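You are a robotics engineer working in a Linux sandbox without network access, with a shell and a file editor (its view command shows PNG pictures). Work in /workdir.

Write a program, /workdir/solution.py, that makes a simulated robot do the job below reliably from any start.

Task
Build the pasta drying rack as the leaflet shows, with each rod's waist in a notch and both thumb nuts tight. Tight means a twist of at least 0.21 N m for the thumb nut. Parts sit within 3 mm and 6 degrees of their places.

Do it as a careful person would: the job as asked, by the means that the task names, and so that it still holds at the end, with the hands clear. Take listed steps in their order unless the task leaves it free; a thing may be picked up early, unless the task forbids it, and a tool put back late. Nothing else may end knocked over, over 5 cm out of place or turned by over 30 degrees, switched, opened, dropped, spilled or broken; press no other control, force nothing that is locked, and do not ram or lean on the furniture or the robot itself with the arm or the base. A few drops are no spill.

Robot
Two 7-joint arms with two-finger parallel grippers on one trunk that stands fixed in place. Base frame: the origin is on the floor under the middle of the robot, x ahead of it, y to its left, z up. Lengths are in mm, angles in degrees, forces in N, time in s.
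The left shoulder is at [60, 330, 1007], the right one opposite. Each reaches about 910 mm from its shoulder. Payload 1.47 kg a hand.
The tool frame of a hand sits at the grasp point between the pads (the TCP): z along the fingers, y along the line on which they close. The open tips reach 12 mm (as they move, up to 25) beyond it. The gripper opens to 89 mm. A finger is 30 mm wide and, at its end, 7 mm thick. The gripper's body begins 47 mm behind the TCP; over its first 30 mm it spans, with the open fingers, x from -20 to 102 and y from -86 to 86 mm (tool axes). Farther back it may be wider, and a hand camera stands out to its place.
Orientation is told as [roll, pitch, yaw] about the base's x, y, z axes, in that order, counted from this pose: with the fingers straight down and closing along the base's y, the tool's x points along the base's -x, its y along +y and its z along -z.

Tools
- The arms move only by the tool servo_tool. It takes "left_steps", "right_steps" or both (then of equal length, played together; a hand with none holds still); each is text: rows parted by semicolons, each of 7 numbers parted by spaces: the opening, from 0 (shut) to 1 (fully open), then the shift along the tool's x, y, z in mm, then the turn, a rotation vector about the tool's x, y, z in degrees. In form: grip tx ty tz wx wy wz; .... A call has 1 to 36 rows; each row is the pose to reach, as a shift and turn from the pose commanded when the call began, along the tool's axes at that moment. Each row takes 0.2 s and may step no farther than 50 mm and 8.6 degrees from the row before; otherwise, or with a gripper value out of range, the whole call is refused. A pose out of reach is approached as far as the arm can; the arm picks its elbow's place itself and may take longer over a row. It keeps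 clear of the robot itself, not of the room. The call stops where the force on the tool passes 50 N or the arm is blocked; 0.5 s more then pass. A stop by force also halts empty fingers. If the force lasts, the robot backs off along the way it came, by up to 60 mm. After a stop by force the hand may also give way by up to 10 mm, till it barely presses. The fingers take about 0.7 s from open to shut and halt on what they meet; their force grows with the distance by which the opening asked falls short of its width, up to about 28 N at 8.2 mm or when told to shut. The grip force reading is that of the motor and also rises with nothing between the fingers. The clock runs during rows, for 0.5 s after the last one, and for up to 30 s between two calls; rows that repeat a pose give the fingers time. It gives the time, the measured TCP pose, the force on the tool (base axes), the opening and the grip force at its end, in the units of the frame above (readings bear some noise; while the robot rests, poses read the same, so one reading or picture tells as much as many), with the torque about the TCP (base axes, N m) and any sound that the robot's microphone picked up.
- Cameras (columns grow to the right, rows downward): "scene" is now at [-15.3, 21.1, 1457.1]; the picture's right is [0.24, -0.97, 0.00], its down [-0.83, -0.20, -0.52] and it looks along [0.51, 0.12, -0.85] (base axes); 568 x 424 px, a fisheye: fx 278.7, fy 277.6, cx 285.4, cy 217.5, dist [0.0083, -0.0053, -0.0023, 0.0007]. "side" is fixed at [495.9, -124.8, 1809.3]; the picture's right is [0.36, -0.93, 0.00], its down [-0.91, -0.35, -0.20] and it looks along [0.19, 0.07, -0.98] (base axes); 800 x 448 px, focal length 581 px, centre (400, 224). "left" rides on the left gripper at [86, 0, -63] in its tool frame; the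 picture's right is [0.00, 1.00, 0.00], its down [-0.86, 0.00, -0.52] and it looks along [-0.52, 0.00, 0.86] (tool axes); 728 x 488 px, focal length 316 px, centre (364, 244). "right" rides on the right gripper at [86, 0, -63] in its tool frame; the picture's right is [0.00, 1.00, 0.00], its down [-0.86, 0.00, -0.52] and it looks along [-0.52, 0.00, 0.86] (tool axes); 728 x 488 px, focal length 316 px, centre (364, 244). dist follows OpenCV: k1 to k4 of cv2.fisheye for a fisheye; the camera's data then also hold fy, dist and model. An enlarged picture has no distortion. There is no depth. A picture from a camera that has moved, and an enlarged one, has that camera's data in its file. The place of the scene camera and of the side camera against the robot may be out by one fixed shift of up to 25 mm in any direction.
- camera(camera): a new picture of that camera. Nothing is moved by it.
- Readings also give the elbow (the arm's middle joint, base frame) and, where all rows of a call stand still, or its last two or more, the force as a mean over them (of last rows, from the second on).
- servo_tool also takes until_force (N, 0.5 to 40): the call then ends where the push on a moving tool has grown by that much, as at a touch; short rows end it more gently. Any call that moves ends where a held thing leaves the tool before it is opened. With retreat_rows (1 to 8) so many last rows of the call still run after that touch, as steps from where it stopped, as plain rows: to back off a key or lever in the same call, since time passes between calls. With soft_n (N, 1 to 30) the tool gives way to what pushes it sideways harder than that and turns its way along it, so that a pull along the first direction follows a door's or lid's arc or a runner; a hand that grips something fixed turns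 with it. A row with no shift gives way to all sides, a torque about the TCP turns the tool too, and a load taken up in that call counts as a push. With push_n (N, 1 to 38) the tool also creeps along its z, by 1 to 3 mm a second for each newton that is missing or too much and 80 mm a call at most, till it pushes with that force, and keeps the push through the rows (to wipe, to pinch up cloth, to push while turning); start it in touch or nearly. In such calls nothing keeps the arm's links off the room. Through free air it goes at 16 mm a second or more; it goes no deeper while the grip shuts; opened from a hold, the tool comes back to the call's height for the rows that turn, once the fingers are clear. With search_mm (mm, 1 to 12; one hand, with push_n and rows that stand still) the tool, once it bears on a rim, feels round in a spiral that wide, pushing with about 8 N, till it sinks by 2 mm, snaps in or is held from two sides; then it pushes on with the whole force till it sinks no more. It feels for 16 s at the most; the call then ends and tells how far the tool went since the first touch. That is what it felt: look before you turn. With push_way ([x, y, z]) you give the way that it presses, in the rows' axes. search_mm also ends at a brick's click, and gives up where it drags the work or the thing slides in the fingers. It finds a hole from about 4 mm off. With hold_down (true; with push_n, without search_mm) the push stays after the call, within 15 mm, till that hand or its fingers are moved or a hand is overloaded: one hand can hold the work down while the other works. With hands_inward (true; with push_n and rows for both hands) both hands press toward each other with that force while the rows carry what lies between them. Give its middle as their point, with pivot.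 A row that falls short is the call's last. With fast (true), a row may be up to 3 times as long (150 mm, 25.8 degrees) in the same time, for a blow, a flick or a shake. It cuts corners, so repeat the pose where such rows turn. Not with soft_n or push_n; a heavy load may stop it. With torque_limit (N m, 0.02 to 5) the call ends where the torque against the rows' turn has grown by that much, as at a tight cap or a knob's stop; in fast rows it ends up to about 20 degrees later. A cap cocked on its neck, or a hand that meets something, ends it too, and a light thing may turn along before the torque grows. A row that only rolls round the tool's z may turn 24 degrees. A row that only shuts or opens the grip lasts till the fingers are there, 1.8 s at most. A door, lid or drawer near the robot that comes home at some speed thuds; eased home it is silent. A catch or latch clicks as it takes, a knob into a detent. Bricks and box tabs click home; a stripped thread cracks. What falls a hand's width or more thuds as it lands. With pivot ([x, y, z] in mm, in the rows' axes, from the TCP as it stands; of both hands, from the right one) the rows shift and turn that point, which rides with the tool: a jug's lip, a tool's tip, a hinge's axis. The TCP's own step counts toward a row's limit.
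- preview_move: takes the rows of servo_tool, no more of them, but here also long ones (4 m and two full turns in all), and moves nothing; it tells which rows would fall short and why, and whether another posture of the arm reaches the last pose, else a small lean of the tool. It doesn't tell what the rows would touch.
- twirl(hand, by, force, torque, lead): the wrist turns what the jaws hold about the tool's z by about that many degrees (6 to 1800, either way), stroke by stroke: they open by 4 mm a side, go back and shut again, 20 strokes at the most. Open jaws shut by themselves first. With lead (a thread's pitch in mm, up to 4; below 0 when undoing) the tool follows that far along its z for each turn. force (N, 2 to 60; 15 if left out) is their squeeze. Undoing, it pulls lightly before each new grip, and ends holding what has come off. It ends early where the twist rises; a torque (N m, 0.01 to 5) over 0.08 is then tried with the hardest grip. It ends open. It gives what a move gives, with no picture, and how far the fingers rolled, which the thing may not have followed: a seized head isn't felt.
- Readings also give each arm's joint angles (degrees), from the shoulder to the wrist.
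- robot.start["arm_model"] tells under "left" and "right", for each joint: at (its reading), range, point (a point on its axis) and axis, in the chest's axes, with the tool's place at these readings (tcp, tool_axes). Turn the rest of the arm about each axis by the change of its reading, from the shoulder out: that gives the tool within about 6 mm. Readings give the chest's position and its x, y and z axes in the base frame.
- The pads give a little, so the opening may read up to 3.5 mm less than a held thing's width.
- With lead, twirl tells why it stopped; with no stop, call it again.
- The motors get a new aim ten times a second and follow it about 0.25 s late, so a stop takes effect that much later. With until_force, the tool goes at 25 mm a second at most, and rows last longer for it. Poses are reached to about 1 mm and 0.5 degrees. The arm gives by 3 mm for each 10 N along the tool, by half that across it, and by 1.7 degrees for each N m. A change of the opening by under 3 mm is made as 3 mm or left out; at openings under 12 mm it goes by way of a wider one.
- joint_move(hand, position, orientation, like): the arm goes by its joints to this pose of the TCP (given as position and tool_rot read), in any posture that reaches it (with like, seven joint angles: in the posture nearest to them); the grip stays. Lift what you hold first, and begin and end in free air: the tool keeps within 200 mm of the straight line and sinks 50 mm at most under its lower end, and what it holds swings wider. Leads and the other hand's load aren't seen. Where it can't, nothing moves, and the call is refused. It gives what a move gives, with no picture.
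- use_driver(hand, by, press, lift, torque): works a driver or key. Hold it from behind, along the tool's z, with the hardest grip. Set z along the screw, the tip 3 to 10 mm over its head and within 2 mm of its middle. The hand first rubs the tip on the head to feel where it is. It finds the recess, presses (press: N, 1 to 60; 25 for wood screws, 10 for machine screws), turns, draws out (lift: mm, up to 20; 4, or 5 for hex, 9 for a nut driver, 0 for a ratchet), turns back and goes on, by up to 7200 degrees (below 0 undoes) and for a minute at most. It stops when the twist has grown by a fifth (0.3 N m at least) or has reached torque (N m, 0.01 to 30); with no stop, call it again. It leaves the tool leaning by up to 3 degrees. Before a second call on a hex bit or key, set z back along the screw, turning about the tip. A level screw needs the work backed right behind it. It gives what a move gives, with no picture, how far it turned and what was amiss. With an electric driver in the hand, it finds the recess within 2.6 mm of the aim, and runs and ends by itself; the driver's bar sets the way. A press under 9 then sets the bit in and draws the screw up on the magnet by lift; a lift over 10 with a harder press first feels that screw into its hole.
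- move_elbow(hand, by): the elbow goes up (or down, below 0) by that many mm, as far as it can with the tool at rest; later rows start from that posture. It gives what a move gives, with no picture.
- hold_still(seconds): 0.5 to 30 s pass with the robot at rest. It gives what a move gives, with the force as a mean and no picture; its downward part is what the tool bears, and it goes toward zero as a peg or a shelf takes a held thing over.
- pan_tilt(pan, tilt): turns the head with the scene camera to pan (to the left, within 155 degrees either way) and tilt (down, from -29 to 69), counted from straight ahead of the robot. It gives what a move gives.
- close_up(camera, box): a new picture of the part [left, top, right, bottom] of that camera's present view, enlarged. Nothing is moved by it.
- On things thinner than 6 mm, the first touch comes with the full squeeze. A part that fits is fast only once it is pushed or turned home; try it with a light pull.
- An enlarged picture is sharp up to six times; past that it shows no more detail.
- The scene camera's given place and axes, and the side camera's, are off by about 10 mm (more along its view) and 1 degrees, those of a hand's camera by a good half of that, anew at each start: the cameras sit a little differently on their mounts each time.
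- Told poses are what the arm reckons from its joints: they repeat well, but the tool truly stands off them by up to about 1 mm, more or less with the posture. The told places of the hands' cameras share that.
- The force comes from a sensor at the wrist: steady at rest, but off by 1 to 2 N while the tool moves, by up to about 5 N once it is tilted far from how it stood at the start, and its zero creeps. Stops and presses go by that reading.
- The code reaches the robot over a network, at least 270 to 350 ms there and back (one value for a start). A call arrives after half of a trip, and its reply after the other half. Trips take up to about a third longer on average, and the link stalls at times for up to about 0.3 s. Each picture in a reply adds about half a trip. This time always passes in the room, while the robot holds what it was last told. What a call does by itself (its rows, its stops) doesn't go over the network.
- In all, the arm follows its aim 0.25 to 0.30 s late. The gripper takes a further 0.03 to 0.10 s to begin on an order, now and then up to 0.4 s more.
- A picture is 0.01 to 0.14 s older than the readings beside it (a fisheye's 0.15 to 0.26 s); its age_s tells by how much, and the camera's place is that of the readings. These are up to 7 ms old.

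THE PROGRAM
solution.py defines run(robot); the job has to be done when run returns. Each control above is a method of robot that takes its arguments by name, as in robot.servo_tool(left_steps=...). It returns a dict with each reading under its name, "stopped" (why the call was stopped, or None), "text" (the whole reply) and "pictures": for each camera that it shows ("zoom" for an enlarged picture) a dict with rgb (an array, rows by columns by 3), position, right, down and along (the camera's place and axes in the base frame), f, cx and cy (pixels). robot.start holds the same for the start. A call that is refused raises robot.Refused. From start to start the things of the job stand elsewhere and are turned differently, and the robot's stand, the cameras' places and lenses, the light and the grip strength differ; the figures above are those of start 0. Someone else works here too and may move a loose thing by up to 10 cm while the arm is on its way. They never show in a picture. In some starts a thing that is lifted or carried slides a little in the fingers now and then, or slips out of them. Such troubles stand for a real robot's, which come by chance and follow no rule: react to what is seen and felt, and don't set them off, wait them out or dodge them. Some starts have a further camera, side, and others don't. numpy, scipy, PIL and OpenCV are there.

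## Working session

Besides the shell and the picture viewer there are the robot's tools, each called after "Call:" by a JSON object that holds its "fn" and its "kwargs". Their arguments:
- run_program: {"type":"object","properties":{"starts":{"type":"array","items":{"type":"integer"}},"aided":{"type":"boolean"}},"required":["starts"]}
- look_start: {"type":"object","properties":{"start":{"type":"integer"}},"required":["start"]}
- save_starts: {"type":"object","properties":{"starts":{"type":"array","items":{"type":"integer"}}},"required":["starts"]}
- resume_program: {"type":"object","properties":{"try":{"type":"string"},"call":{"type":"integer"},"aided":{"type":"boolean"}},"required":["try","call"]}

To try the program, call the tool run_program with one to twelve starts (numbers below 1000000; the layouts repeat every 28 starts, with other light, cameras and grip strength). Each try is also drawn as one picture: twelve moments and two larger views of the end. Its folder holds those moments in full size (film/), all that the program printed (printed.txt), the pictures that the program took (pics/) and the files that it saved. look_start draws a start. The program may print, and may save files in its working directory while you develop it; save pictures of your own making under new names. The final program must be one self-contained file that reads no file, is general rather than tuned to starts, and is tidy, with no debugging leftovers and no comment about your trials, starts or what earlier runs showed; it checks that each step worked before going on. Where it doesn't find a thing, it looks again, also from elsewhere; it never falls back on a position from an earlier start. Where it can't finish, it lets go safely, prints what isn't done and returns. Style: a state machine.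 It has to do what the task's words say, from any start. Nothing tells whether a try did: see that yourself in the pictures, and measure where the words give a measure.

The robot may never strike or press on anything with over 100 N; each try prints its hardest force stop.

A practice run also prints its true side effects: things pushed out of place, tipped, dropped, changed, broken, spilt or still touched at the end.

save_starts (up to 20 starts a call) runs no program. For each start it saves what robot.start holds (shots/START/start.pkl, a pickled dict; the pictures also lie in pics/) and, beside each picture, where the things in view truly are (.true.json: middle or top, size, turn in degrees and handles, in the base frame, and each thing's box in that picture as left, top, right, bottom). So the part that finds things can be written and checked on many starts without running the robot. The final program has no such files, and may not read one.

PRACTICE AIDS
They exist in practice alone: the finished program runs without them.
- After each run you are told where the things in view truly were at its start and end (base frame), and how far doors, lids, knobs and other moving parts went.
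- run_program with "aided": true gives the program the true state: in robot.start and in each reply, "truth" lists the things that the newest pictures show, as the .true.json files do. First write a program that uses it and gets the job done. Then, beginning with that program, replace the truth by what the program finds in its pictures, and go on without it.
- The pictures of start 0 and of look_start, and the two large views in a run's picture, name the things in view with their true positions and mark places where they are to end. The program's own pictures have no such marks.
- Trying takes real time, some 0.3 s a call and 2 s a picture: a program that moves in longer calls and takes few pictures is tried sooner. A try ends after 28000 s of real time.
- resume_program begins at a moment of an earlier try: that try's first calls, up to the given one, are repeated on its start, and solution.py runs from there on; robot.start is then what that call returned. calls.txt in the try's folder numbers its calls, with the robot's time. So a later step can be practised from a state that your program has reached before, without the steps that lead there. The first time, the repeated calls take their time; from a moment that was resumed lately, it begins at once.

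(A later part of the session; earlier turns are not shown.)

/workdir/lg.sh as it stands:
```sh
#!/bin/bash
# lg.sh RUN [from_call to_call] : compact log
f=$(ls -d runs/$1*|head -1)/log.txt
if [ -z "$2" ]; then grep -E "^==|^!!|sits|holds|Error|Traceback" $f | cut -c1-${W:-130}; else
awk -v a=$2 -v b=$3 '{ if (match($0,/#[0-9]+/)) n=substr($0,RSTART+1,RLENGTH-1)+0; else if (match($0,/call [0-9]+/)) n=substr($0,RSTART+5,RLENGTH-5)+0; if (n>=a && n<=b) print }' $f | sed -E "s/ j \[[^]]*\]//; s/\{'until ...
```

```bash
cd /workdir && cat src/f_plan.py
```

```text
# ================================================================ planning

HOVER, NEAR = 75.0, 30.0    # how far back along the tool a hand looks at a part before it takes it
LIFT = 30.0
HOOK_DEPTH, HOOK_GAP = 10.0, 1.5    # how far below and behind a rim the fingers go to draw the base by it
HOOK_LAG = 8.0                      # how far the base stays behind the fingers, as the arm gives
STRIDE = 40.0                       # how far one end of the base may be drawn ahead of the other

Pull = namedtuple("Pull", "arm opening start tools end")


def bar_grasp(width, lean, along, over):
    """The tool's pose on a long part, with the lowest corner of its fingertips so far beyond the part's axis."""
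    rise = FINGER_HALF * abs(np.sin(np.radians(lean))) - over
    return aimed((along, 0, rise), 0, lean) @ shift(-fingertip(width) * Z)


def nut_grasp(lean, aside, depth, skew=0):
    """The tool's pose on a nut whose middle lies so far aside on the pads and so deep between them."""
    return aimed((0, 0, 0), 0, lean) @ turn(X, skew) @ shift((-aside, 0, depth - fingertip(27)))


class Handling:
    """How a kind of part is gripped and put in.

    Each grasp comes with a cost. The fitting ones keep the part's joint in the camera's view; the rough ones
    only serve to lay it down anew. The widths are those between the pads along its y and its z axis.
    The part is lowered into its seat from entry above it until it bears so hard. Its joints lie so far along it.
    """

    def __init__(self, widths, opening, release, entry, force, joints, fitting, rough):
        self.widths, self.opening, self.release, self.entry, self.force = widths, opening, release, entry, force
        self.joints = np.outer(joints, X)
        self.grasps, self.costs = map(np.array, zip(*fitting, *rough))
        self.fitting = np.arange(len(self.grasps)) < len(fitting)


def rough_grasps(width, over, alongs, ends=(0,)):
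    return [(turn(Z, end) @ bar_grasp(width, lean, along, over), 0.3 + abs(lean) / 150 + abs(along) / 150)
            for end, lean, along in product(ends, (-25, 0, 20, 35, 50), alongs)]


def rough_nut_grasps():
    pads = ((0, 4), (0, 7), (-7, 4), (7, 4), (-12, 3), (12, 3), (-10, 7), (10, 7))
    square = [(nut_grasp(lean, aside, depth), 0.3 + abs(aside) / 40 + (7 - depth) / 30)
              for lean, (aside, depth) in product(range(-165, 181, 15), pads)]
    skewed = [(nut_grasp(up + lean, aside, depth, skew), 1.0 + abs(skew) / 30 + abs(aside) / 40)
              for (up, depth), lean, aside, skew in product(((0, 1), (180, -2)), (-20, 0, 20), (-7, 0, 7),
                                                            (-20, -12, 12, 20))]
    by_faces = [(shift(-2 * Z) @ nut_grasp(0, aside, depth, skew), 0.6 + abs(aside) / 20 + (8 - depth) / 20)
                for skew, (aside, depth) in product((-90, 90), ((0, 8), (-6, 7), (6, 7), (-9, 5), (9, 5)))]
    return square + skewed + by_faces


HANDLING = {
    POST: Handling((22, 22), 38, 44, 34, 6, [-POST.half[0]],
                   [(bar_grasp(22, lean, along + 0.7 * lean, over), abs(lean) / 40 + along / 100 + (11 - over) / 20)
                    for lean, along, over in product((-20, -10, 0, 10), (24, 40), (11, 8))],
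                   rough_grasps(22, 7, (-50, 0, 50), (0, 180))),
    BEAM: Handling((30, 20), 44, 46, 50, 5, [-STUD_OFFSET, STUD_OFFSET],
                   [(bar_grasp(30, lean, along - lean, over), abs(lean - 10) / 50 + (7 - over) / 20 + 1 - along / 36)
                    for lean, along, over in product((0, 10, 20, 30), (36, 18, 0), (7, 4))],
                   rough_grasps(30, 5, (-60, 0, 60))),
    ROD: Handling((11.5, 11.5), 23, 18.5, 22, 2.5, [0],
                  [(bar_grasp(11.5, lean, along, over), abs(lean - 20) / 50 + abs(along + 45) / 60 + (8 - over) / 15)
                   for lean, along, over in product((10, 20, 30), (-55, -45, -36), (8, 6, 4))],
                  rough_grasps(11.5, 4, (-95, -45, 45, 95))),
    RAIL: Handling((26, 12), 40, 42, 30, 5, [-STUD_OFFSET, STUD_OFFSET],
                   [(bar_grasp(26, lean, along - lean, 3), abs(lean - 10) / 50 + 1 - along / 36)
                    for lean, along in product((0, 10, 20, 30), (36, 18, 0))],
                   rough_grasps(26, 3, (-60, 0, 60))),
    NUT: Handling((27, 16), 39, 39, 12, 3, [0], [(nut_grasp(0, 0, 5.8), 0)], rough_nut_grasps()),
}


def lies_ready(thing):
    """A nut goes onto its stud only from lying flat, collar down."""
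    return thing.shape is not NUT or thing.pose[2, 2] > 0.995


def ways_to_lie(thing):
    """For each way that a part may be laid on a spot: its pose there, and the poses from which it settles into it.

    A nut that is upside down is turned over by way of its rim.
    """
    shape, upright = thing.shape, thing.pose[2, 2]
    if shape is not NUT:
        ways = turn(Z, np.arange(0, 360 if shape is POST else 180, 30)) @ shift(shape.half[2] * Z)
        return [(way, [way]) for way in ways]
    yaws, flat, upside_down = turn(Z, np.arange(0, 360, 45)), shift(10 * Z), shift(6 * Z) @ turn(Y, 180)
    on_rim, nearly_on_rim = shift(14 * Z) @ turn(Y, 90), shift(14.8 * Z) @ turn(Y, 100)
    ways = [(flat, [flat, *(yaws @ shift(12.5 * Z) @ turn(Y, 25))] if upright < 0.95 else [flat])]
    ways += [(yaw @ on_rim, [yaw @ on_rim, yaw @ nearly_on_rim]) for yaw in yaws if upright < 0.5]
    return ways + [(upside_down, [upside_down])] * int(upright < -0.5)


class Move:
    """A part for an arm to take by a grasp, and to bring to a slot or else to lay down at a pose."""

    def __init__(self, arm, thing, grasp, slot=None, pose=None):
        self.arm, self.thing, self.grasp, self.slot, self.pose = arm, thing, grasp, slot, pose
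        self.handling = HANDLING[thing.shape]
        self.width = self.handling.widths[np.argmax(np.abs(grasp[1:3, 1]))]


class Planner:
    def __init__(self, world, arms):
        self.world, self.arms = world, arms
        self.failed = []    # the moves that went wrong since the rack last grew
        self.pulls = []     # the pulls on the base so far

    def start_of(self, slot):
        """Where a slot's part is when the hand has put it in."""
        return raised(self.world.seat(slot), NUT_RUN if slot.shape is NUT else 0.0)

    # ---- grasps

    def holds_at(self, arm, thing, pose, grasps, seating=False, slack=0.0):
        """For each grasp, the cost and the tool pose of the best way to hold a part that is at a pose."""
        handling, obstacles = HANDLING[thing.shape], self.world.obstacles(thing)
        opening, lift = (handling.release, handling.entry) if seating else (handling.opening, LIFT)
        tools = pose @ thing.shape.symmetries @ grasps[:, None]
        costs = np.where(tools[..., 2, 2] < (0.3 if seating else -0.3), 0.0, np.inf)
        for back, up, gap in ((0, 0, 0.5), (NEAR if seating else HOVER, 0, 4), (NEAR / 2, 0, 0.5), (0, lift, 0.5)):
            probes, live = raised(backed(tools, back), up), np.isfinite(costs)
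            costs[live] += arm.strain(probes[live], 1 + slack / 25) / 3
            live = np.isfinite(costs)
            if live.any():
                room = arm.clearance(probes[live], obstacles, opening) - gap
                costs[live] += np.where(room < -slack, np.inf, 0.2 * ramp(room, 3, 0))
        if thing.shape is ROD:
            costs += np.abs(tools[..., 2, 1])
        if arm.held is thing:
            costs += angle_between(axis(tools, 0), axis(arm.pose(), 0)) / 500
        best = np.arange(len(grasps)), costs.argmin(1)
        return costs[best], tools[best]

    def tool_at(self, move, pose=None):
        """The tool's pose for a move: to take its part at a pose, or else to bring it to its end as it is held."""
        grasp, seating = inverse(move.arm.hold) if move.arm.held else move.grasp, False
        if pose is None:
            seating = move.slot is not None
            pose = self.start_of(move.slot) if seating else move.pose
        costs, tools = self.holds_at(move.arm, move.thing, pose, grasp[None], seating, slack=2.0)
        if not np.isfinite(costs[0]):
            raise Setback(f"the hand has no room or reach for the {move.thing.shape.name}")
        return tools[0]

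    def access(self, thing, pose, wanted, seating=False):
        """The costs of holding a part at a pose, by arm and grasp, for the wanted ones of them."""
        costs, grasps = np.full(wanted.shape, np.inf), HANDLING[thing.shape].grasps
        for row, arm, chosen in zip(costs, self.arms, wanted):
            if chosen.any():
                row[chosen] = self.holds_at(arm, thing, pose, grasps[chosen], seating)[0]
        return costs

    def pickup(self, thing, wanted):
        """The costs of taking a part from where it lies. An arm that is already at work comes cheaper."""
        above = thing.shape.boxes.grown(-2).at(raised(thing.pose, np.array([8.0, 20.0])))
        buried = above.gap(boxes_of(other for other in self.world.loose if other is not thing)) < 0
        waiting = np.array([[0.3 * arm.is_parked()] for arm in self.arms])
        return self.access(thing, thing.pose, wanted & (not buried)) + waiting

    # ---- places to lay a part down

    def spots(self, thing):
        """Free, level places for a part, well apart: each as the ways in which the part can lie there."""
        world = self.world
        points = np.array(list(product(np.arange(560, 800, 20.0), np.arange(-700, 450, 20.0), [0])))
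        points = points[world.room_at(points) > 30]
        points[:, 2] = world.ground(points)
        crowd = boxes_of(other for other in world.loose if other is not thing) + world.rack_zone()
        room = Boxes(shift(points), np.ones_like(points)).gaps(crowd.grown(25))
        worth = room + np.minimum(world.room_at(points), 70) / 2 - np.abs(points[:, 0] - 640) / 8
        points = list(points[np.argsort(-worth)][np.sort(-worth) < 0])
        taken, spots = [], []
        for point in points:
            if len(taken) < 12 and all(length(point - other) > 85 for other in taken):
                ways = [(shift(point) @ rest, shift(point) @ np.array(starts)) for rest, starts in ways_to_lie(thing)]
                ways = [way for way in ways if self.can_lie(thing.shape, way[0], crowd)]
                taken += [point] * bool(ways)
                spots += ways
        for rail, x in product(world.built(RAIL), (-72, 72)):       # where one hand can leave a nut for the other
            rest = shift(carry(rail.pose, x * X) + (RAIL.half[2] + 10) * Z)
            spots.append((rest, rest[None]))
        return spots

    def can_lie(self, shape, pose, crowd):
        world, boxes = self.world, shape.boxes.at(pose)
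        outline = carry(pose, np.array(list(product(*(np.linspace(-h, h, int(h / 4) + 2) for h in shape.half + 6)))))
        ground = world.ground(outline)
        level = np.ptp(ground) < 1 and abs(ground[0] - boxes.corners()[..., 2].min()) < 1
        return level and world.room_at(outline).min() > 8 and boxes.gap(crowd) > 20

    # ---- moves

    def choose(self, thing, costs, slot=None, poses=None):
        """The cheapest move by arm and grasp, of which those that have just failed come dearer."""
        for move in self.failed:
            if move.thing.shape is thing.shape:
                same = np.abs(move.handling.grasps - move.grasp).sum((1, 2)) < 1e-6
                costs = costs + 0.4 * np.outer([arm is move.arm for arm in self.arms], same)
        arm, grasp = np.unravel_index(np.argmin(costs), costs.shape)
        if not np.isfinite(costs[arm, grasp]):
            return None
        pose = None if slot else poses[arm, grasp]
        return Move(self.arms[arm], thing, HANDLING[thing.shape].grasps[grasp], slot, pose)

    def by_way_of(self, thing, spots, wanted):
        """The least costs, by arm and grasp, of laying a part down on a spot and going on from there."""
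        best, poses = np.full(wanted.shape, np.inf), np.zeros(wanted.shape + (4, 4))
        handling = HANDLING[thing.shape]
        for onward, releases in spots:
            suitable = (handling.grasps[:, 2, 2] < -0.95) | (releases[0, 2, 3] < TABLE_TOP + 100)
            for index, release in enumerate(releases):
                costs = self.access(thing, release, wanted & suitable) + handling.costs + onward
                costs += 0.5 * bool(index) + length(place(release) - place(thing.pose)) / 600
                costs += 0.8 * ramp(self.world.room_at(place(release)), 100, 30)
                poses[costs < best] = release
                best = np.minimum(best, costs)
        return best, poses

    def restage(self, thing, to_go):
        """The first of up to four moves that lay a part down anew, till it can be held by a grasp in to_go."""
        everything = np.ones(to_go.shape, bool)
        here, spots = self.pickup(thing, everything), self.spots(thing)
        least, move = np.inf, None
        for further in range(4 if np.isfinite(here).any() else 0):
            onward = [(self.access(thing, rest, np.isfinite(to_go)) + to_go).min() for rest, _ in spots]
            useful = [(onward[i] + 1, spots[i][1]) for i in np.argsort(onward)[:24] if np.isfinite(onward[i])]
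            costs, poses = self.by_way_of(thing, useful, np.isfinite(here))
            if (here + costs).min() < least:
                least, move = (here + costs).min(), self.choose(thing, here + costs, poses=poses)
            if least < 4.5 + 1.5 * further:
                break
            to_go = self.by_way_of(thing, useful, everything)[0]
        return move

    def fitting_costs(self, thing, slot=None):
        handling = HANDLING[thing.shape]
        wanted = np.tile(handling.fitting, (len(self.arms), 1))
        if slot is None:
            return np.where(wanted, handling.costs, np.inf)
        return self.access(thing, self.start_of(slot), wanted, seating=True) + handling.costs

    def direct(self, thing, slot):
        to_go = self.fitting_costs(thing, slot)
        return self.choose(thing, self.pickup(thing, np.isfinite(to_go)) + to_go, slot)

    def fill(self, slots):
        """The next move toward filling the first of these slots, with the part farthest to the right if it can."""
        things = sorted((t for t in self.world.loose if t.shape is slots[0].shape), key=lambda t: t.pose[1, 3])
        things.sort(key=lies_ready, reverse=True)
        moves = chain((self.direct(thing, slots[0]) for thing in things if lies_ready(thing)),
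                      (self.restage(thing, self.fitting_costs(thing, slots[0])) for thing in things))
        return next(filter(None, moves), None)

    def regrip(self, slot):
        """The move that takes hold again of a nut that is already on its stud."""
        move = self.choose(slot.thing, self.fitting_costs(slot.thing, slot), slot)
        if not move:
            raise Setback(f"no hand reaches the {slot}")
        return move

    def clear(self, zone):
        """The next move that takes a loose part out of a zone."""
        things = [thing for thing in self.world.loose if thing.boxes().gap(zone) < 0]
        return next(filter(None, (self.restage(thing, self.fitting_costs(thing)) for thing in things)), None)

    def lay_down(self, arm):
        """A move that lays down what an arm holds, as it holds it."""
        thing, grasp = arm.held, inverse(arm.hold)
        poses = [releases[0] for _, releases in self.spots(thing)]
        costs = [self.holds_at(arm, thing, pose, grasp[None])[0][0] + length(place(pose) - place(thing.pose)) / 400
                 for pose in poses]
        if not np.isfinite(costs).any():
            return None
        return Move(arm, thing, grasp, pose=poses[int(np.argmin(costs))])

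    # ---- drawing the base within reach

    def base_track(self):
        """The poses by which the base slides to its berth, keeping as clear of the boards as it can."""
        base, boards = self.world.base, boxes_of(self.world.boards)
        yaw, shares = bearing(axis(base.pose, 0)), np.linspace(0, 1, 21)
        best, track = -np.inf, None
        for aside, turned, early in product(range(-50, 51, 5), range(-12, 13, 3), (shares, np.sqrt(shares))):
            way = np.outer(shares, (BERTH - HOOK_LAG - base.pose[0, 3]) * X) + np.outer(early, aside * Y)
            poses = shift(place(base.pose) + way) @ turn(Z, yaw + early * turned)
            gaps = BASE.boxes.at(poses).gaps(boards)
            worth = (np.minimum(gaps, 8).mean() + min(gaps.min(), 8)
                     - abs(aside) / 12 - abs(turned) / 5 - abs(yaw + turned - 90) / 4)
            if worth > best:
                best, track = worth, poses
        return track

    def stride(self, track):
        """The mortise that lags, and the poses of the base as that is drawn along a track and past the other."""
        base = self.world.base.pose
        offset = STUD_OFFSET if base[0, 0] > 0 else -STUD_OFFSET
        pivot, way = carry(base, -offset * X), place(track @ shift(offset * X))
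        poses = [frame(offset * (spot - pivot), Z, spot) for spot in way if spot[0] > pivot[0] - STRIDE]
        return offset, poses @ shift(-offset * X)

    def hook(self, track, rim, room, opening, asides, press):
        """The best pull along a track with the backs of the fingers on a rim of the base that has so much room
        behind it, if there is one. The load makes the fingers ride up, so they aim deeper by press as they pull."""
        rims = track @ frame(-Y, Z, (*rim, BASE.half[2]))
        obstacles, best, pull = self.world.obstacles(self.world.base), np.inf, None
        for arm, first, last, aside in product(self.arms, range(22, 47, 4), range(14, 47, 4), asides):
            leans = np.linspace(first, last, len(rims))
            depths = np.minimum(HOOK_DEPTH, (room - 2 * HOOK_GAP) * np.sin(np.radians(2 * leans)) / 2)
            sunk = depths / np.cos(np.radians(leans)) - fingertip(opening)
            tools = (rims @ shift(HOOK_GAP * X + arm.sign * aside * Y) @ turn(Y, -leans) @ POINTING_DOWN
                     @ shift(FINGER_HALF * X + np.outer(sunk, Z)))
            above = raised(tools[[0, 0, -1]], np.array([NEAR, HOVER, 2 * LIFT]))
            cost = max(arm.strain(tools, 0.8 if opening else 1.0).max(), arm.strain(above).max())
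            cost += abs(first - last) / 100 + aside / 80 - depths.min() / 5
            cost += sum(is_near(tools[0], tried.start, 12, 3) for tried in self.pulls)
            if cost < best and arm.clearance(tools[:2], obstacles, opening).min() > 3:
                best, pull = cost, Pull(arm, opening, tools[0], backed(tools, -press), track[-1])
        return pull

    def pull(self):
        """The next pull on the base: all the way by its far edge, or one stride by a mortise if that is too far."""
        track = self.base_track()
        offset, stride = self.stride(track)
        pull = (self.hook(track, (0, -BASE.half[1]), np.inf, FULL_OPENING, (0, 15, 30), 17.0)
                or self.hook(stride, (offset, MORTISE_HALF), 2 * MORTISE_HALF, 0.0, [0], 9.0))
        if not pull:
            raise Setback("no hand reaches the base")
        self.pulls.append(pull)
        return pull
```

```bash
cd /workdir && cat src/g_job.py; cat suffix.py snap.py vv.py
```

```text
# ================================================================ the job

MOST_SETBACKS = 8       # in a row, with no part added between them
MOST_MOVES = 16         # likewise
TWIST = 0.3             # N m
STUD_PITCH = 1.0

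# Where a nut feels for its stud, in the tool frame: beside it, right on it, and then round about.
NUT_TOUCHES = np.vstack([4.5 * Y, 0 * X, 1.6 * spokes(Z, 6), 3 * X, -3 * X])

# The rounds of a survey: for each arm, the spots that its camera looks down from, with the hand's heading.
SURVEY = ({"right": ((620, -620, 0), (680, -400, 0), (620, -180, 0)), "left": ((620, 300, 0), (680, 60, 0))},
          {"right": ((700, -700, -20), (560, -480, -30), (720, -290, 20), (520, -260, 40)),
           "left": ((700, 380, 20), (700, 150, -20), (520, 60, -40))})


class Job:
    """The state machine. Each state does one step, checks it, and returns the next state."""

    def __init__(self, robot):
        link, self.world = Link(robot), World()
        self.arms = right, left = Arm(link, self.world, "right"), Arm(link, self.world, "left")
        right.other, left.other = left, right
        self.planner = Planner(self.world, self.arms)
        self.move = self.rescue = None      # the present move, and the last one made only to free a hand
        self.subject = None                 # the part to be examined
        self.setbacks = self.moves = self.most_done = 0
        self.inspected = False              # whether the rack has been looked over since it was last worked on

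    def run(self):
        state = self.start
        while state:
            try:
                state = state()
            except Setback as setback:
                print(f"Setback in {state.__name__}: {setback}.")
                self.setbacks += 1
                if state in (self.sight, self.pick, self.insert, self.release, self.set_down):
                    self.planner.failed.append(self.move)
                state = self.recover if self.setbacks < MOST_SETBACKS else self.finish

    # ---- states

    def start(self):
        for arm in self.arms:
            arm.unwind()
        return self.survey

    def survey(self):
        """Looks the table over, and again from other spots if something is not found."""
        views = []
        for spots in SURVEY:
            for arm in sorted(self.arms, key=Arm.is_parked):
                views += arm.scan(spots[arm.side])
            if self.world.read(views):
                break
        if not self.world.base:
            raise Setback("the base is not in view")
        return self.choose

    def choose(self):
        world, slots = self.world, self.world.open_slots()
        done = sum(slot.done() for slot in world.slots)
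        if done > self.most_done:
            self.most_done, self.setbacks, self.moves, self.planner.failed = done, 0, 0, []
        if not self.inspected and (not slots or slots[0].shape is RAIL):
            return self.inspect
        if not slots or self.moves == MOST_MOVES:
            return self.finish
        for thing in world.loose:
            due = slots[0].shape is NUT or thing.boxes().gap(world.rack_zone()) < 0
            if thing.shape is NUT and due and not thing.examined:
                self.subject = thing
                return self.examine
        self.inspected, self.moves = False, self.moves + 1
        if slots[0].thing:
            self.move = self.planner.regrip(slots[0])
            return self.regrip
        self.move = self.planner.clear(world.rack_zone())
        if not self.move and not world.is_berthed() and not world.built():
            return self.draw_base
        self.move = self.move or self.planner.fill(slots)
        if not self.move:
            raise Setback(f"there is no part in view and in reach for the {slots[0]}")
        return self.sight if self.move.slot else self.pick

    def draw_base(self):
        """Hooks the base and slides it toward where the hands can reach over the rack."""
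        base = self.world.base
        arm, opening, start, tools, end = self.planner.pull()
        grip = inverse(base.pose) @ start
        arm.travel(raised(start, HOVER))
        arm.set_opening(opening)
        self.world.place_rack([arm.look()], [base], 8)
        arm.line_up(raised(base.pose @ grip, NEAR), np.zeros((1, 3)), Z)
        if arm.feel(base.pose @ grip, -Z, 8) > 3:
            raise Setback("the fingers met something on their way to the base")
        arm.follow(tools)
        base.pose = end
        with suppress(Setback):     # the robot stops as the base leaves the fingers, as it would for a lost load
            arm.go(raised(tools[-1], LIFT), 8)
        arm.go(raised(tools[-1], 2 * LIFT))
        self.sight_rack(arm, BASE)
        return self.choose

    def sight(self):
        """Looks at the seat while the hand is still empty, so that the part can be carried straight there."""
        move = self.move
        self.sight_seat(move.arm, move.slot, raised(self.planner.tool_at(move), move.handling.entry))
        return self.pick

    def pick(self):
        """Looks at the part from close by, takes it and lifts it."""
        move = self.move
        arm, thing = move.arm, move.thing
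        tool = self.planner.tool_at(move, thing.pose)
        arm.travel(backed(tool, HOVER))
        arm.set_opening(move.handling.opening)
        views = []
        for back in (HOVER, NEAR):
            arm.go(backed(tool, back))
            views.append(arm.look())
            if relocate(views, thing, self.world.others(thing)) < SURE:
                raise Setback(f"the {thing.shape.name} is not where it was seen")
            alike = thing.pose @ thing.shape.symmetries
            thing.pose = alike[np.argmin(length(rotation_vector(inverse(tool) @ alike @ move.grasp)))]
            tool = thing.pose @ move.grasp
        arm.line_up(backed(tool, NEAR - 4), np.zeros((1, 3)), axis(tool, 2))
        if arm.feel(tool, axis(tool, 2), 4) > 2.5:
            raise Setback(f"the fingers met something on their way to the {thing.shape.name}")
        arm.close_on(thing, move.width, move.grasp)
        arm.go(raised(arm.aim, LIFT), 10)
        return self.insert if move.slot else self.set_down

    def insert(self):
        """Brings the part over its seat and lowers it in. After a miss it looks at the seat again."""
        move, planner = self.move, self.planner
        arm, slot, handling = move.arm, move.slot, move.handling
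        for _ in range(3):
            self.hover(move, handling.entry)
            tool = planner.tool_at(move)
            arm.line_up(raised(tool, handling.entry - 4), carry(arm.hold, handling.joints), Z)
            if slot.shape is NUT and self.start_nut(move, tool):
                return self.tighten
            if slot.shape is not NUT and self.lower_in(move, tool):
                return self.release
            arm.go(raised(arm.aim, handling.entry + 2 - arm.height_over(tool)), 8)
            self.sight_seat(arm, slot, arm.pose())
        raise Setback(f"the {slot} does not go into its seat")

    def release(self):
        """Lets go of a part in its seat, and sees that it stays there."""
        move = self.move
        self.world.put_in(move.slot, move.thing)
        move.arm.set_opening(move.handling.release)
        move.arm.withdraw()
        if not self.world.holds(move.slot, [move.arm.look()]):
            raise Setback(f"the {move.slot} is not in its seat")
        return self.choose

    def regrip(self):
        """Brings the open fingers round a nut that is on its stud but not yet tight."""
        move = self.move
        arm = move.arm
        self.sight_seat(arm, move.slot, self.planner.tool_at(move, self.world.seat(move.slot)))
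        tool = self.planner.tool_at(move, raised(self.world.seat(move.slot), 2))
        arm.travel(raised(tool, NEAR))
        arm.set_opening(move.handling.opening)
        if arm.feel(tool, -Z, 4) > 2.5:
            raise Setback(f"the fingers met something on their way to the {move.slot}")
        return self.tighten

    def tighten(self):
        """Runs the nut down its stud till the twist is reached, and checks that it had not merely jammed."""
        arm, slot = self.move.arm, self.move.slot
        seat = slot.thing.pose = self.world.seat(slot)
        centred = place(raised(seat, 2) @ self.move.grasp)
        for _ in range(6):
            turned, reached = arm.twirl(1440, TWIST, STUD_PITCH)
            slot.turned += turned
            arm.go(aimed(centred, bearing(axis(arm.pose(), 0))))
            if reached:
                break
        arm.withdraw()
        run_down = slot.turned / 360 * STUD_PITCH > NUT_RUN / 2
        slot.tight = reached and run_down and self.world.holds(slot, [arm.look()])
        if not slot.tight:
            raise Setback(f"the {slot} did not run down tight")
        return self.choose

    def set_down(self):
        """Lays the part down at the chosen pose."""
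        move = self.move
        arm, thing = move.arm, move.thing
        self.hover(move, LIFT)
        tool = self.planner.tool_at(move)
        arm.go(raised(tool, 12))
        if arm.feel(raised(tool, -4), -Z, 3) > 10:
            raise Setback(f"something is in the way of the {thing.shape.name}")
        arm.set_opening(move.handling.opening)
        arm.withdraw()
        self.subject = thing
        return self.examine

    def examine(self):
        """Looks at a loose part from two sides to see just how it lies."""
        thing = self.subject
        arm = min(self.arms, key=lambda arm: length(place(thing.pose) - arm.shoulder) + 200 * arm.is_parked())
        views = arm.look_at(carry(thing.pose, thing.shape.core), 150, 2, ignoring=[thing])
        if (locate_nut if thing.shape is NUT else locate)(views, thing, self.world.others(thing)) < SURE:
            raise Setback(f"the {thing.shape.name} does not lie where it should")
        thing.examined = True
        return self.choose

    def inspect(self):
        """Looks the top of the rack over: before the rail covers the rods, and at the end."""
        world = self.world
        views = self.sight_rack(min(self.arms, key=Arm.is_parked), RAIL if world.built(RAIL) else BEAM)
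        for slot in world.slots:
            if slot.thing and slot.shape in (ROD, RAIL, NUT) and not world.holds(slot, views):
                raise Setback(f"the {slot} does not show in its seat")
        self.inspected = True
        return self.choose

    def recover(self):
        """Frees the hands, laying down what they hold, so that the table can be surveyed anew."""
        for arm in self.arms:
            arm.back_off()
            if arm.held:
                self.move = self.rescue = None if self.move is self.rescue else self.planner.lay_down(arm)
                if self.move:
                    return self.set_down
                arm.let_go()
        return self.survey

    def finish(self):
        for arm in self.arms:
            for step in (arm.back_off, arm.let_go, arm.park):
                with suppress(Setback):
                    step()
        left = [str(slot) for slot in self.world.slots if not slot.done()]
        if left or not self.inspected:
            print(f"Not done: {', '.join(left) or 'the last check of the rack'}.")
        else:
            print("The rack is built and both thumb nuts are tight.")

    # ---- steps that several states share

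    def hover(self, move, height):
        """Holds the part so high over where it is to go, allowing for any slide in the fingers."""
        arm = move.arm
        arm.travel(raised(self.planner.tool_at(move), height))
        for _ in range(3):
            arm.check_hold(arm.look())
            goal = raised(self.planner.tool_at(move), height)
            if arm.is_at(goal, 3, 1.5):
                return
            arm.travel(goal)
        raise Setback(f"the {move.thing.shape.name} keeps sliding in the fingers")

    def lower_in(self, move, tool):
        """Lowers the part till it bears, feeling for its hole if need be. Tells whether it is in its seat."""
        arm, handling = move.arm, move.handling
        hanging = arm.reading("force")[2]
        arm.feel(raised(tool, -4), -Z, handling.force)
        if move.slot.shape is not ROD and arm.height_over(tool) > handling.entry / 3:
            arm.search(2 * handling.force)
            arm.feel(raised(tool, -4), -Z, handling.force)
        bears = arm.link.readings["stopped"] or arm.reading("force")[2] > hanging + handling.force / 4
        arm.check_hold(arm.look())
        return bears and self.world.sits(move.slot, arm.held.pose)

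    def start_nut(self, move, tool):
        """Sets the nut on its stud. It is on once it sinks deeper than it does with the stud beside its hole."""
        arm, heights = move.arm, []
        for aside in NUT_TOUCHES:
            spot = tool @ shift(aside)
            arm.line_up(raised(spot, max(heights, default=4) + 4), carry(arm.hold, move.handling.joints), Z)
            if arm.feel(raised(spot, -5), -Z, move.handling.force) < 1:
                break
            heights.append(arm.height_over(tool))
            if heights[-1] < heights[0] - 1.2:
                self.world.put_in(move.slot, move.thing)
                return True
        return False

    def sight_rack(self, arm, shape):
        """Looks at the base, the beam or the rail from above, and takes the rack's pose from that."""
        thing = self.world.base if shape is BASE else self.world.built(shape)[0]
        points = carry(thing.pose, np.outer((-135, 0, 135), X) + (shape.half[2] + 2) * Z)
        views = arm.look_at(points, 260, 2, ignoring=self.world.rack())
        self.world.place_rack(views, [thing], 20)
        return views

    def sight_seat(self, arm, slot, tool):
        """Looks at what is to bear a part, with the hand turned much as it is to put the part in."""
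        world, views = self.world, []
        bearers = world.bearers(slot)
        for points in world.marks(slot):
            views += arm.look_at(points, 130, 1 if slot.shape in (POST, ROD) else 2, tool, [*bearers, slot.thing])
        world.place_rack(views, bearers, 6)
        return views


def run(robot):
    Job(robot).run()


# ======== DEV ONLY
import pickle, time, os, traceback
_LOG = open('log.txt', 'w'); _J = [None]; _N = [0]; _T = {}
def log(*a):
    print(*a, file=_LOG, flush=True)
def _pp(T): return '%s x%s z%s' % (place(T).round(1), axis(T, 0).round(3), axis(T, 2).round(3))
np.set_printoptions(suppress=True, linewidth=200)
_call = Link.call
def _logged(self, control, **k):
    t0 = time.time(); r = _call(self, control, **k); _N[0] += 1
    side = k.get('hand') or k.get('camera') or ('left' if 'left_steps' in k else 'right')
    if control == 'preview_move':
        if 'every row' not in r['text']: log('  #%d preview' % _N[0], r['text'][:300].replace('\n', ' '))
    elif control not in ('camera', 'hold_still'):
        rows = k.get(side + '_steps', '').count(';') + 1
        extra = [l for l in r['text'].split('\n') if not l.startswith(('left_', 'right_', 'chest', 'head', 'time'))] if control == 'twirl' or 'search_mm' in k else ''
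        log('  #%d %s %s n%d' % (_N[0], control[:5], side[0], rows), {a: b for a, b in k.items() if a in ('until_force', 'push_n')} or '', r[side + '_position'], r[side + '_tool_rot'], 'F', r[side + '_force'], 'w', r[side + '_gripper_width'], 'j', np.round(r[side + '_joint angles']).astype(int), 't%.0f' % r['time_s'], (r['stopped'] or '')[:130], r.get('sound') or '', extra)
    if r.get('truth'):
        T = r['truth']; _T['t'] = T if isinstance(T, list) else T['things']
    return r
Link.call = _logged
_SHAPES = {s.name: s for s in (BASE, POST, BEAM, RAIL, ROD, NUT, FRAME_BOARD, ROD_BOARD, STUD_END)}
def _th(t): return t and (t.shape.name, t.pose.copy())
def _state(job):
    w = job.world
    return dict(base=_th(w.base), boards=[_th(t) for t in w.boards], loose=[_th(t) for t in w.loose], slots=[(_th(s.thing), s.tight) for s in w.slots],
                arms=[dict(mount=a.mount, white=a.white, opening=a.opening, held=w.loose.index(a.held) if a.held in w.loose else None, hold=a.hold, held_width=a.held_width) for a in job.arms],
                readings={k: v for k, v in job.arms[0].link.readings.items() if k not in ('pictures', 'truth')}, call=_N[0], done=job.most_done)
_picture = Arm.picture
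def _saved(self):
    p = _picture(self); n = _N[0]
    pickle.dump(dict(pic=dict(p, rgb=cv2.imencode('.jpg', p['rgb'][..., ::-1], [1, 97])[1]), side=self.side, state=_state(_J[0]), truth=_T.get('t')), open('v%04d.pkl' % n, 'wb'))
    log('  #%d picture %s' % (n, self.side)); return p
Arm.picture = _saved
def _wrap(cls, name, after):
    f = getattr(cls, name)
    def g(self, *a, **k):
        before = after(self, a, None, None); r = None
        try:
            r = f(self, *a, **k); return r
        finally:
            after(self, a, r, (before,))
    setattr(cls, name, g)
def _d(a, b):
    m = inverse(a) @ b; return '%s %s' % (place(m).round(1), rotation_vector(m).round(1))
def _hold(self, a, r, b):
    if b is None: return self.hold.copy()
    log('    hold change', _d(b[0], self.hold), 'like %.2f' % likeness([a[0]], self.held, self.world.others(self.held)), _AG[0], max(_AG[1:])); _AG.clear()
_wrap(Arm, 'check_hold', _hold)
def _rack(self, a, r, b):
    if b is None: return [t.pose.copy() for t in self.rack()]
    log('    rack', [(t.shape.name, (place(t.pose) - place(p)).round(1).tolist()) for t, p in zip(self.rack()[:4], b[0])], 'like', [round(likeness(a[0], t, self.others(t)), 2) for t in a[1]], 'base', place(self.base.pose).round(1), bearing(axis(self.base.pose, 0)).round(2),
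        'tips', [carry(t.pose, STUD_TIP * X).round(1) for t in self.built(POST)])
_wrap(World, 'place_rack', _rack)
def _sits(self, a, r, b):
    if b: seat = self.seat(a[0]) if len(a) < 3 else a[2]; log('    sits', a[0], r, (place(a[1]) - place(seat)).round(1), angle_between(axis(a[1], 2 if a[0].shape is NUT else 0), axis(seat, 2 if a[0].shape is NUT else 0)).round(1))
_wrap(World, 'sits', _sits)
def _holds(self, a, r, b):
    if b: log('    holds', a[0], r, 'like %.2f' % likeness(a[1], a[0].thing, self.others(a[0].thing)))
_wrap(World, 'holds', _holds)
def _read(self, a, r, b):
    if b:
        for t in [self.base] * bool(self.base) + self.boards + self.loose: log('    ', t.shape.name, _pp(t.pose), 'like %.2f' % likeness(a[0], t, self.others(t)))
_wrap(World, 'read', _read)
_locate = locate
def locate(views, thing, others, reach=10.0):
    p = thing.pose; r = _locate(views, thing, others, reach)
    if _J[0] and _J[0].move and thing is _J[0].move.thing: log('    locate', thing.shape.name, (place(thing.pose) - place(p)).round(1), _pp(thing.pose), 'like %.2f' % r)
    return r
_locate_nut = locate_nut
def locate_nut(views, nut, others):
    p = nut.pose; r = _locate_nut(views, nut, others)
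    if _J[0] and nut is _J[0].subject:
        tr = [t for t in _T.get('t', []) if t['name'] == 'thumb nut' and length(t['centre'] - place(nut.pose)) < 30]
        log('    examined', (place(nut.pose) - place(p)).round(1), angle_between(axis(p, 2), axis(nut.pose, 2)).round(), _pp(nut.pose), 'like %.2f' % r, 'tilt %.0f' % angle_between(axis(nut.pose, 2), Z), [(t['centre'], t.get('tilt')) for t in tr])
    return r
_relocate = relocate
def relocate(views, thing, others):
    p = thing.pose; r = _relocate(views, thing, others)
    log('    relocate', thing.shape.name, (place(thing.pose) - place(p)).round(1), _pp(thing.pose), 'like %.2f' % r)
    return r
_agreement = agreement; _AG = []
def agreement(*a):
    r = _agreement(*a); _AG.append(round(float(r), 2)); return r
def _restore(job, st, big):
    w = job.world; mk = lambda t: t and Thing(_SHAPES[t[0]], t[1])
    w.base, w.boards, w.loose = mk(st['base']), [mk(t) for t in st['boards']], [mk(t) for t in st['loose']]
    for s, (t, tight) in zip(w.slots, st['slots']): s.thing, s.tight = mk(t), tight
    for a, d in zip(job.arms, st['arms']):
        a.mount, a.white, a.opening, a.hold, a.held_width = d['mount'], d['white'], d['opening'], d['hold'], d['held_width']
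        a.held = None if d['held'] is None else w.loose[d['held']]
    job.arms[0].link.readings = st['readings']; _N[0] = st['call']; job.most_done = st['done']
    if big: w.outline, w.room = big
    for a in job.arms: a.aim = a.taken_at = a.pose()
def run(robot):
    job = _J[0] = Job.__new__(Job); first = None
    resume = RESUME and pickle.load(open(RESUME, 'rb'))
    if resume: robot.start.update({k: v for k, v in resume['state']['readings'].items() if k not in robot.start})
    job.__init__(robot)
    if resume: _restore(job, resume['state'], pickle.load(open(os.path.dirname(RESUME) + '/room.pkl', 'rb'))); first = resume.get('name', 'choose')
    t0 = time.time()
    for name in ('start', 'survey', 'choose', 'draw_base', 'sight', 'pick', 'insert', 'release', 'regrip', 'tighten', 'set_down', 'examine', 'inspect', 'recover', 'finish'):
        def make(name, f):
            def g():
                m = job.move
                log('== %s call %d real %.0f' % (name, _N[0], time.time() - t0), '%s %s -> %s g%s' % (m.arm.side, m.thing.shape.name, m.slot or _pp(m.pose), np.argmin(np.abs(m.handling.grasps - m.grasp).sum((1, 2)))) if name == 'pick' else '')
                if name in ('choose', 'survey', 'recover', 'inspect'):
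                    pickle.dump(dict(name=name, state=_state(job)), open('s%04d.pkl' % _N[0], 'wb'))
                    pickle.dump((job.world.outline, job.world.room), open('room.pkl', 'wb'))
                if STOP and STOP(job, name): return None
                try: return f()
                except Setback as e: log('!! SETBACK', e); raise
            g.__name__ = name; return g
        setattr(job, name, make(name, getattr(job, name)))
    if first: job.start = getattr(job, first)
    try: job.run()
    except Exception:
        log(traceback.format_exc()); print(traceback.format_exc()[-900:])
    print('calls', _N[0], 'real %.0f' % (time.time() - t0))
from vv import *
_S = {s.name: s for s in (BASE, POST, BEAM, RAIL, ROD, NUT, FRAME_BOARD, ROD_BOARD)}
def snap(run,n):
    r=glob.glob(f'/workdir/runs/{run}*')[0];st=pickle.load(open(r+'/s%04d.pkl'%n,'rb'))['state']
    W=World();mk=lambda t:t and Thing(_S[t[0]],t[1])
    W.base,W.boards,W.loose=mk(st['base']),[mk(t) for t in st['boards']],[mk(t) for t in st['loose']]
    for s,(t,tight) in zip(W.slots,st['slots']): s.thing,s.tight=mk(t),tight
    W.outline,W.room=pickle.load(open(r+'/room.pkl','rb'))
    L=FakeLink();L.readings=st['readings'];A=[Arm(L,W,s) for s in('right','left')];A[0].other,A[1].other=A[1],A[0]
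    return W,A,Planner(W,A),L
# python3 vv.py run n1 n2 ... : overlay of the believed world on saved views
from dev import *
_S = {s.name: s for s in (BASE, POST, BEAM, RAIL, ROD, NUT, FRAME_BOARD, ROD_BOARD)}
def load(run,n):
    d=pickle.load(open(glob.glob(f'/workdir/runs/{run}*')[0]+'/v%04d.pkl'%n,'rb'))
    st=d['state'];W=World();mk=lambda t:t and Thing(_S[t[0]],t[1])
    W.base,W.boards,W.loose=mk(st['base']),[mk(t) for t in st['boards']],[mk(t) for t in st['loose']]
    for s,(t,tight) in zip(W.slots,st['slots']): s.thing,s.tight=mk(t),tight
    L=FakeLink();L.readings=st['readings'];A=[Arm(L,W,s) for s in('right','left')];A[0].other,A[1].other=A[1],A[0]
    for a,e in zip(A,st['arms']):
        a.mount,a.white,a.opening,a.hold,a.held_width=e['mount'],e['white'],e['opening'],e['hold'],e['held_width']
        a.held=None if e['held'] is None else W.loose[e['held']]
    a=A[d['side']=='left'];pic=dict(d['pic'],rgb=cv2.imdecode(d['pic']['rgb'],1)[...,::-1].copy())
    if a.white is None: a.white=table_colour([pic])
    v=a.view(pic,a.pose(),a.reading('gripper_width'))
    return v,W,a,d
if __name__=='__main__':
    ims=[]
    for n in map(int,sys.argv[2:]):
        v,W,a,d=load(sys.argv[1],n)
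        im=overlay(v,W.things());cv2.putText(im,str(n),(5,20),0,.6,(255,255,0),2);ims.append(im)
    cv2.imwrite('/workdir/v/o.png',grid(ims,min(2,len(ims))))
```

```bash
cd /workdir && W=170 ./lg.sh 032_start41 0 30 | head -60; echo ......; W=200 ./lg.sh 032_start41 175 240 | cut -c1-200 | head -120
```

```text
== start call 0 real 0 
 #1 joint r n1 [420.0,-540.5,1059.9] [0.0,15.2,159.9] F [0.6,-0.2,0.2] w 88.7 t4 
 #2 joint l n1 [420.1,539.3,1060.4] [-0.1,15.3,-160.0] F [0.6,0.1,-0.4] w 88.7 t8 
== survey call 2 real 6 
 #4 servo r n7 [579.2,-619.4,1001.3] [0.1,30.9,-179.8] F [0.5,0.2,0.9] w 88.7 t10 
 #6 picture right
 #8 servo r n7 [638.1,-398.9,1001.7] [0.1,30.9,-179.8] F [0.5,0.2,0.5] w 88.7 t15 
 #10 picture right
 #12 servo r n7 [578.4,-179.4,1001.8] [0.1,30.9,-179.9] F [0.7,0.3,0.7] w 88.7 t19 
 #14 picture right
 #16 servo r n11 [419.8,-540.6,1060.0] [-0.2,14.8,159.8] F [0.1,0.4,0.1] w 88.7 t25 
 #18 servo l n9 [578.6,299.9,1001.1] [0.3,30.6,-179.9] F [0.1,0.4,0.0] w 88.7 t28 
 #20 picture left
 #22 servo l n8 [638.1,60.1,1002.1] [0.3,30.6,-179.9] F [0.4,0.2,-0.2] w 88.7 t32 
 #24 picture left
 base [ 738. -191. 757.7] x[ 0.05 0.999 -0. ] z[-0. 0. 1.] like 0.78
 frame board [ 700.6 -495.6 746. ] x[ 0.999 -0.046 0. ] z[0. 0. 1.] like 0.83
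 rod board [687.5 118.7 746. ] x[ 0.992 -0.128 -0. ] z[0. 0. 1.] like 0.69
 beam [ 704.2 -391.8 771.9] x[ 0.999 -0.047 0. ] z[-0. 0. 1.] like 0.83
 rail [ 702. -449.7 767.9] x[ 0.999 -0.048 0. ] z[-0. 0. 1.] like 0.86
 post [ 679.3 -552.8 772. ] x[ 0.999 -0.046 0. ] z[-0. -0. 1.] like 0.93
 post [ 681.5 -502.7 772.2] x[ 0.999 -0.05 0. ] z[-0. 0. 1.] like 0.93
 rod [701.1 226.3 769.3] x[ 0.992 -0.128 -0. ] z[ 0. -0. 1.] like 0.93
 rod [697.1 195.4 769.4] x[ 0.992 -0.127 -0. ] z[ 0. -0. 1.] like 0.80
 rod [678.3 42.7 771.4] x[ 0.993 -0.117 0. ] z[-0. 0. 1.] like 0.75
 rod [674.4 11.8 771.5] x[ 0.993 -0.119 0. ] z[-0. 0. 1.] like 0.74
 rod [686.4 104.4 772.1] x[ 0.993 -0.114 0. ] z[-0. 0. 1.] like 0.73
 rod [682.3 73.5 771.6] x[ 0.993 -0.117 0. ] z[-0. 0. 1.] like 0.73
 rod [690.4 135. 772.4] x[ 0.993 -0.114 0. ] z[-0. 0. 1.] like 0.71
 rod [693.3 165.8 772.8] x[ 0.993 -0.114 0. ] z[-0. 0. 1.] like 0.69
 nut [ 699.7 -680. 749.4] x[ 1. 0. -0.] z[ 0. -0. 1.] like 0.94
 nut [ 695.3 -598.5 762.4] x[ 1. -0. -0.] z[0. 0. 1.] like 0.91
== choose call 24 real 103 
== draw_base call 24 real 103 
 #26 servo l n15 [419.4,540.8,1059.9] [0.0,15.0,-160.1] F [0.4,0.2,-0.2] w 88.7 t59 
 #28 servo r n16 [827.7,-194.4,854.1] [0.1,25.9,177.4] F [0.4,0.2,0.8] w 88.7 t64 
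 #30 picture right
 rack [('base',[-1.3,2.7,0.0])] like [0.92] base [ 736.7 -188.2 757.7] 87.29 tips []
......
 #175 servo r n2 [596.4,20.9,861.9] [0.2,20.0,173.1] F [0.8,-0.1,0.7] w 22.3 t288 
 #176 servo r n2 [595.4,21.1,863.0] [0.2,20.0,173.1] F [0.8,-0.2,0.5] w 22.3 t289 
 #178 picture right
 relocate rod [ 2.4 -1.6 -0.7] [676.9 10.2 770.8] x[ 0.992 -0.128 0.003] z[-0.003 0. 1. ] like 0.89
 #179 servo r n3 [613.6,18.4,819.5] [-0.1,20.0,172.5] F [0.6,-0.1,0.5] w 22.3 t293 
 #181 picture right
 relocate rod [-1.4 0.3 -1.5] [675.4 10.5 769.3] x[ 0.992 -0.128 0.009] z[-0.009 0.001 1. ] like 0.85
 #182 servo r n2 [613.0,18.5,814.2] [0.1,20.5,172.5] F [0.6,0.4,0.8] w 22.3 t296 
 #183 servo r n7 uf4 [622.3,16.3,790.0] [0.1,20.5,172.5] F [0.6,0.0,0.8] w 22.3 t298 
 #184 servo r n2 [622.2,16.3,790.1] [0.1,20.5,172.5] F [0.8,0.0,0.8] w 11.5 t300 
 #185 servo r n4 [622.1,16.7,819.5] [0.1,20.4,172.5] F [0.7,0.2,0.4] w 11.5 t301 
== insert call 185 real 470 
 #187 servo r n28 [610.9,104.7,904.8] [-4.2,28.8,-174.7] F [0.7,0.3,0.8] w 0.0 t304 stopped in row 4 (right hand): the held thing left the tool; the commanded pose is now the measured one 
!! SETBACK the rod slipped out of the fingers
== recover call 187 real 474 
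 #188 servo r n2 [610.9,104.7,904.5] [-4.2,28.7,-174.7] F [0.9,0.3,0.8] w 5.9 t305 
 #189 servo r n7 [577.5,96.2,965.4] [-4.2,28.7,-174.7] F [0.5,0.2,0.6] w 5.9 t308 
== survey call 189 real 477 
 #191 servo r n23 [583.4,-608.1,1007.6] [0.0,30.9,-180.0] F [0.6,0.2,1.0] w 5.9 t314 
 #192 servo r n2 [583.3,-607.5,1007.6] [0.0,30.9,-180.0] F [1.0,0.1,1.0] w 88.4 t315 
 #194 picture right
 #196 servo r n7 [642.7,-387.5,1067.2] [0.0,30.9,-179.9] F [0.7,0.1,0.9] w 88.4 t320 
 #198 picture right
 #200 servo r n7 [582.7,-167.3,1066.7] [0.0,30.9,-180.0] F [0.6,-0.1,0.7] w 88.4 t324 
 #202 picture right
 #204 servo r n12 [420.1,-540.6,1059.1] [-0.2,15.2,159.9] F [0.5,-0.1,0.6] w 88.4 t330 
 #206 servo l n9 [574.1,291.2,990.7] [0.0,31.1,180.0] F [0.0,0.2,-0.5] w 88.7 t333 
 #208 picture left
 #210 servo l n8 [634.1,51.4,990.8] [-0.1,31.1,179.9] F [0.2,0.0,-0.2] w 88.7 t337 
 #212 picture left
 sits beam False [-4. 2. -3.8] 0.4
 holds beam False like 0.38
 sits right post True [-0.4 -2.2 0.2] 2.5
 holds right post True like 0.62
 sits left post False [-0.4 -2.9 4.8] 0.4
 holds left post False like 0.38
 base [ 610.3 -188.1 754.7] x[ 0.005 1. -0. ] z[-0. 0. 1.] like 0.69
 frame board [ 700.6 -495.6 746. ] x[ 0.999 -0.046 0. ] z[0. 0. 1.] like 0.86
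 rod board [687.5 118.7 746. ] x[ 0.992 -0.128 -0. ] z[0. 0. 1.] like 0.66
 beam [ 701.5 -452.5 766.4] x[ 0.999 -0.045 0.015] z[ 0.006 -0.186 -0.983] like 0.53
 post [ 766.1 -890.2 788.1] x[-1. 0.015 -0. ] z[-0. 0. 1.] like 0.64
 rod [681.4 72.3 767.8] x[ 0.991 -0.134 0. ] z[-0. 0. 1.] like 0.76
 rod [685.6 103.9 769.8] x[ 0.992 -0.128 -0. ] z[ 0. -0. 1.] like 0.73
 rod [701. 226.7 771. ] x[ 0.992 -0.128 -0. ] z[ 0. -0. 1.] like 0.73
 rod [689.4 134.4 769.5] x[ 0.992 -0.127 -0. ] z[ 0. -0. 1.] like 0.72
 rod [697.1 195.9 769.6] x[ 0.992 -0.126 -0. ] z[ 0. -0. 1.] like 0.72
 rod [693.1 165.3 770.4] x[ 0.992 -0.129 -0. ] z[ 0. -0. 1.] like 0.71
 rod [679.2 43.5 771.4] x[ 0.994 -0.108 0. ] z[-0. 0. 1.] like 0.65
 rod [679.3 62.4 756.9] x[ 0.991 -0.133 0. ] z[-0. 0. 1.] like 0.54
 nut [ 700.5 -680.4 748.4] x[ 1. -0. 0.] z[-0. -0. 1.] like 0.96
 nut [ 695.8 -598.8 761.5] x[1. 0. 0.] z[-0. 0. 1.] like 0.94
 #214 servo l n9 [660.4,357.4,991.4] [-0.3,31.0,-160.2] F [0.5,-0.2,-0.6] w 88.7 t360 
 #216 picture left
 #218 servo l n10 [655.0,157.7,991.3] [0.3,31.2,160.1] F [0.3,0.1,-0.5] w 88.7 t365 
 #220 picture left
 #222 servo l n6 [479.8,83.0,991.2] [0.1,30.9,139.9] F [0.4,0.2,-0.4] w 88.7 t369 
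 #224 picture left
 #226 servo l n14 [419.8,540.5,1060.3] [0.1,15.1,-160.1] F [0.3,-0.1,-0.4] w 88.7 t375 
 #227 move_ r n1 [420.7,-539.9,1059.6] [-0.2,15.1,160.0] F [0.9,-0.1,0.5] w 88.4 t377 
 #229 servo r n9 [669.2,-676.3,1006.5] [0.3,30.9,160.2] F [0.7,-0.3,0.9] w 88.4 t380 
 #231 picture right
 #233 servo r n8 [533.1,-451.2,1006.5] [0.1,31.0,150.1] F [1.2,-0.1,1.1] w 88.4 t384 
 #235 picture right
 #237 servo r n16 [680.6,-291.7,1006.3] [0.0,30.9,-160.3] F [0.5,0.1,1.0] w 88.4 t390 
 #239 picture right
```

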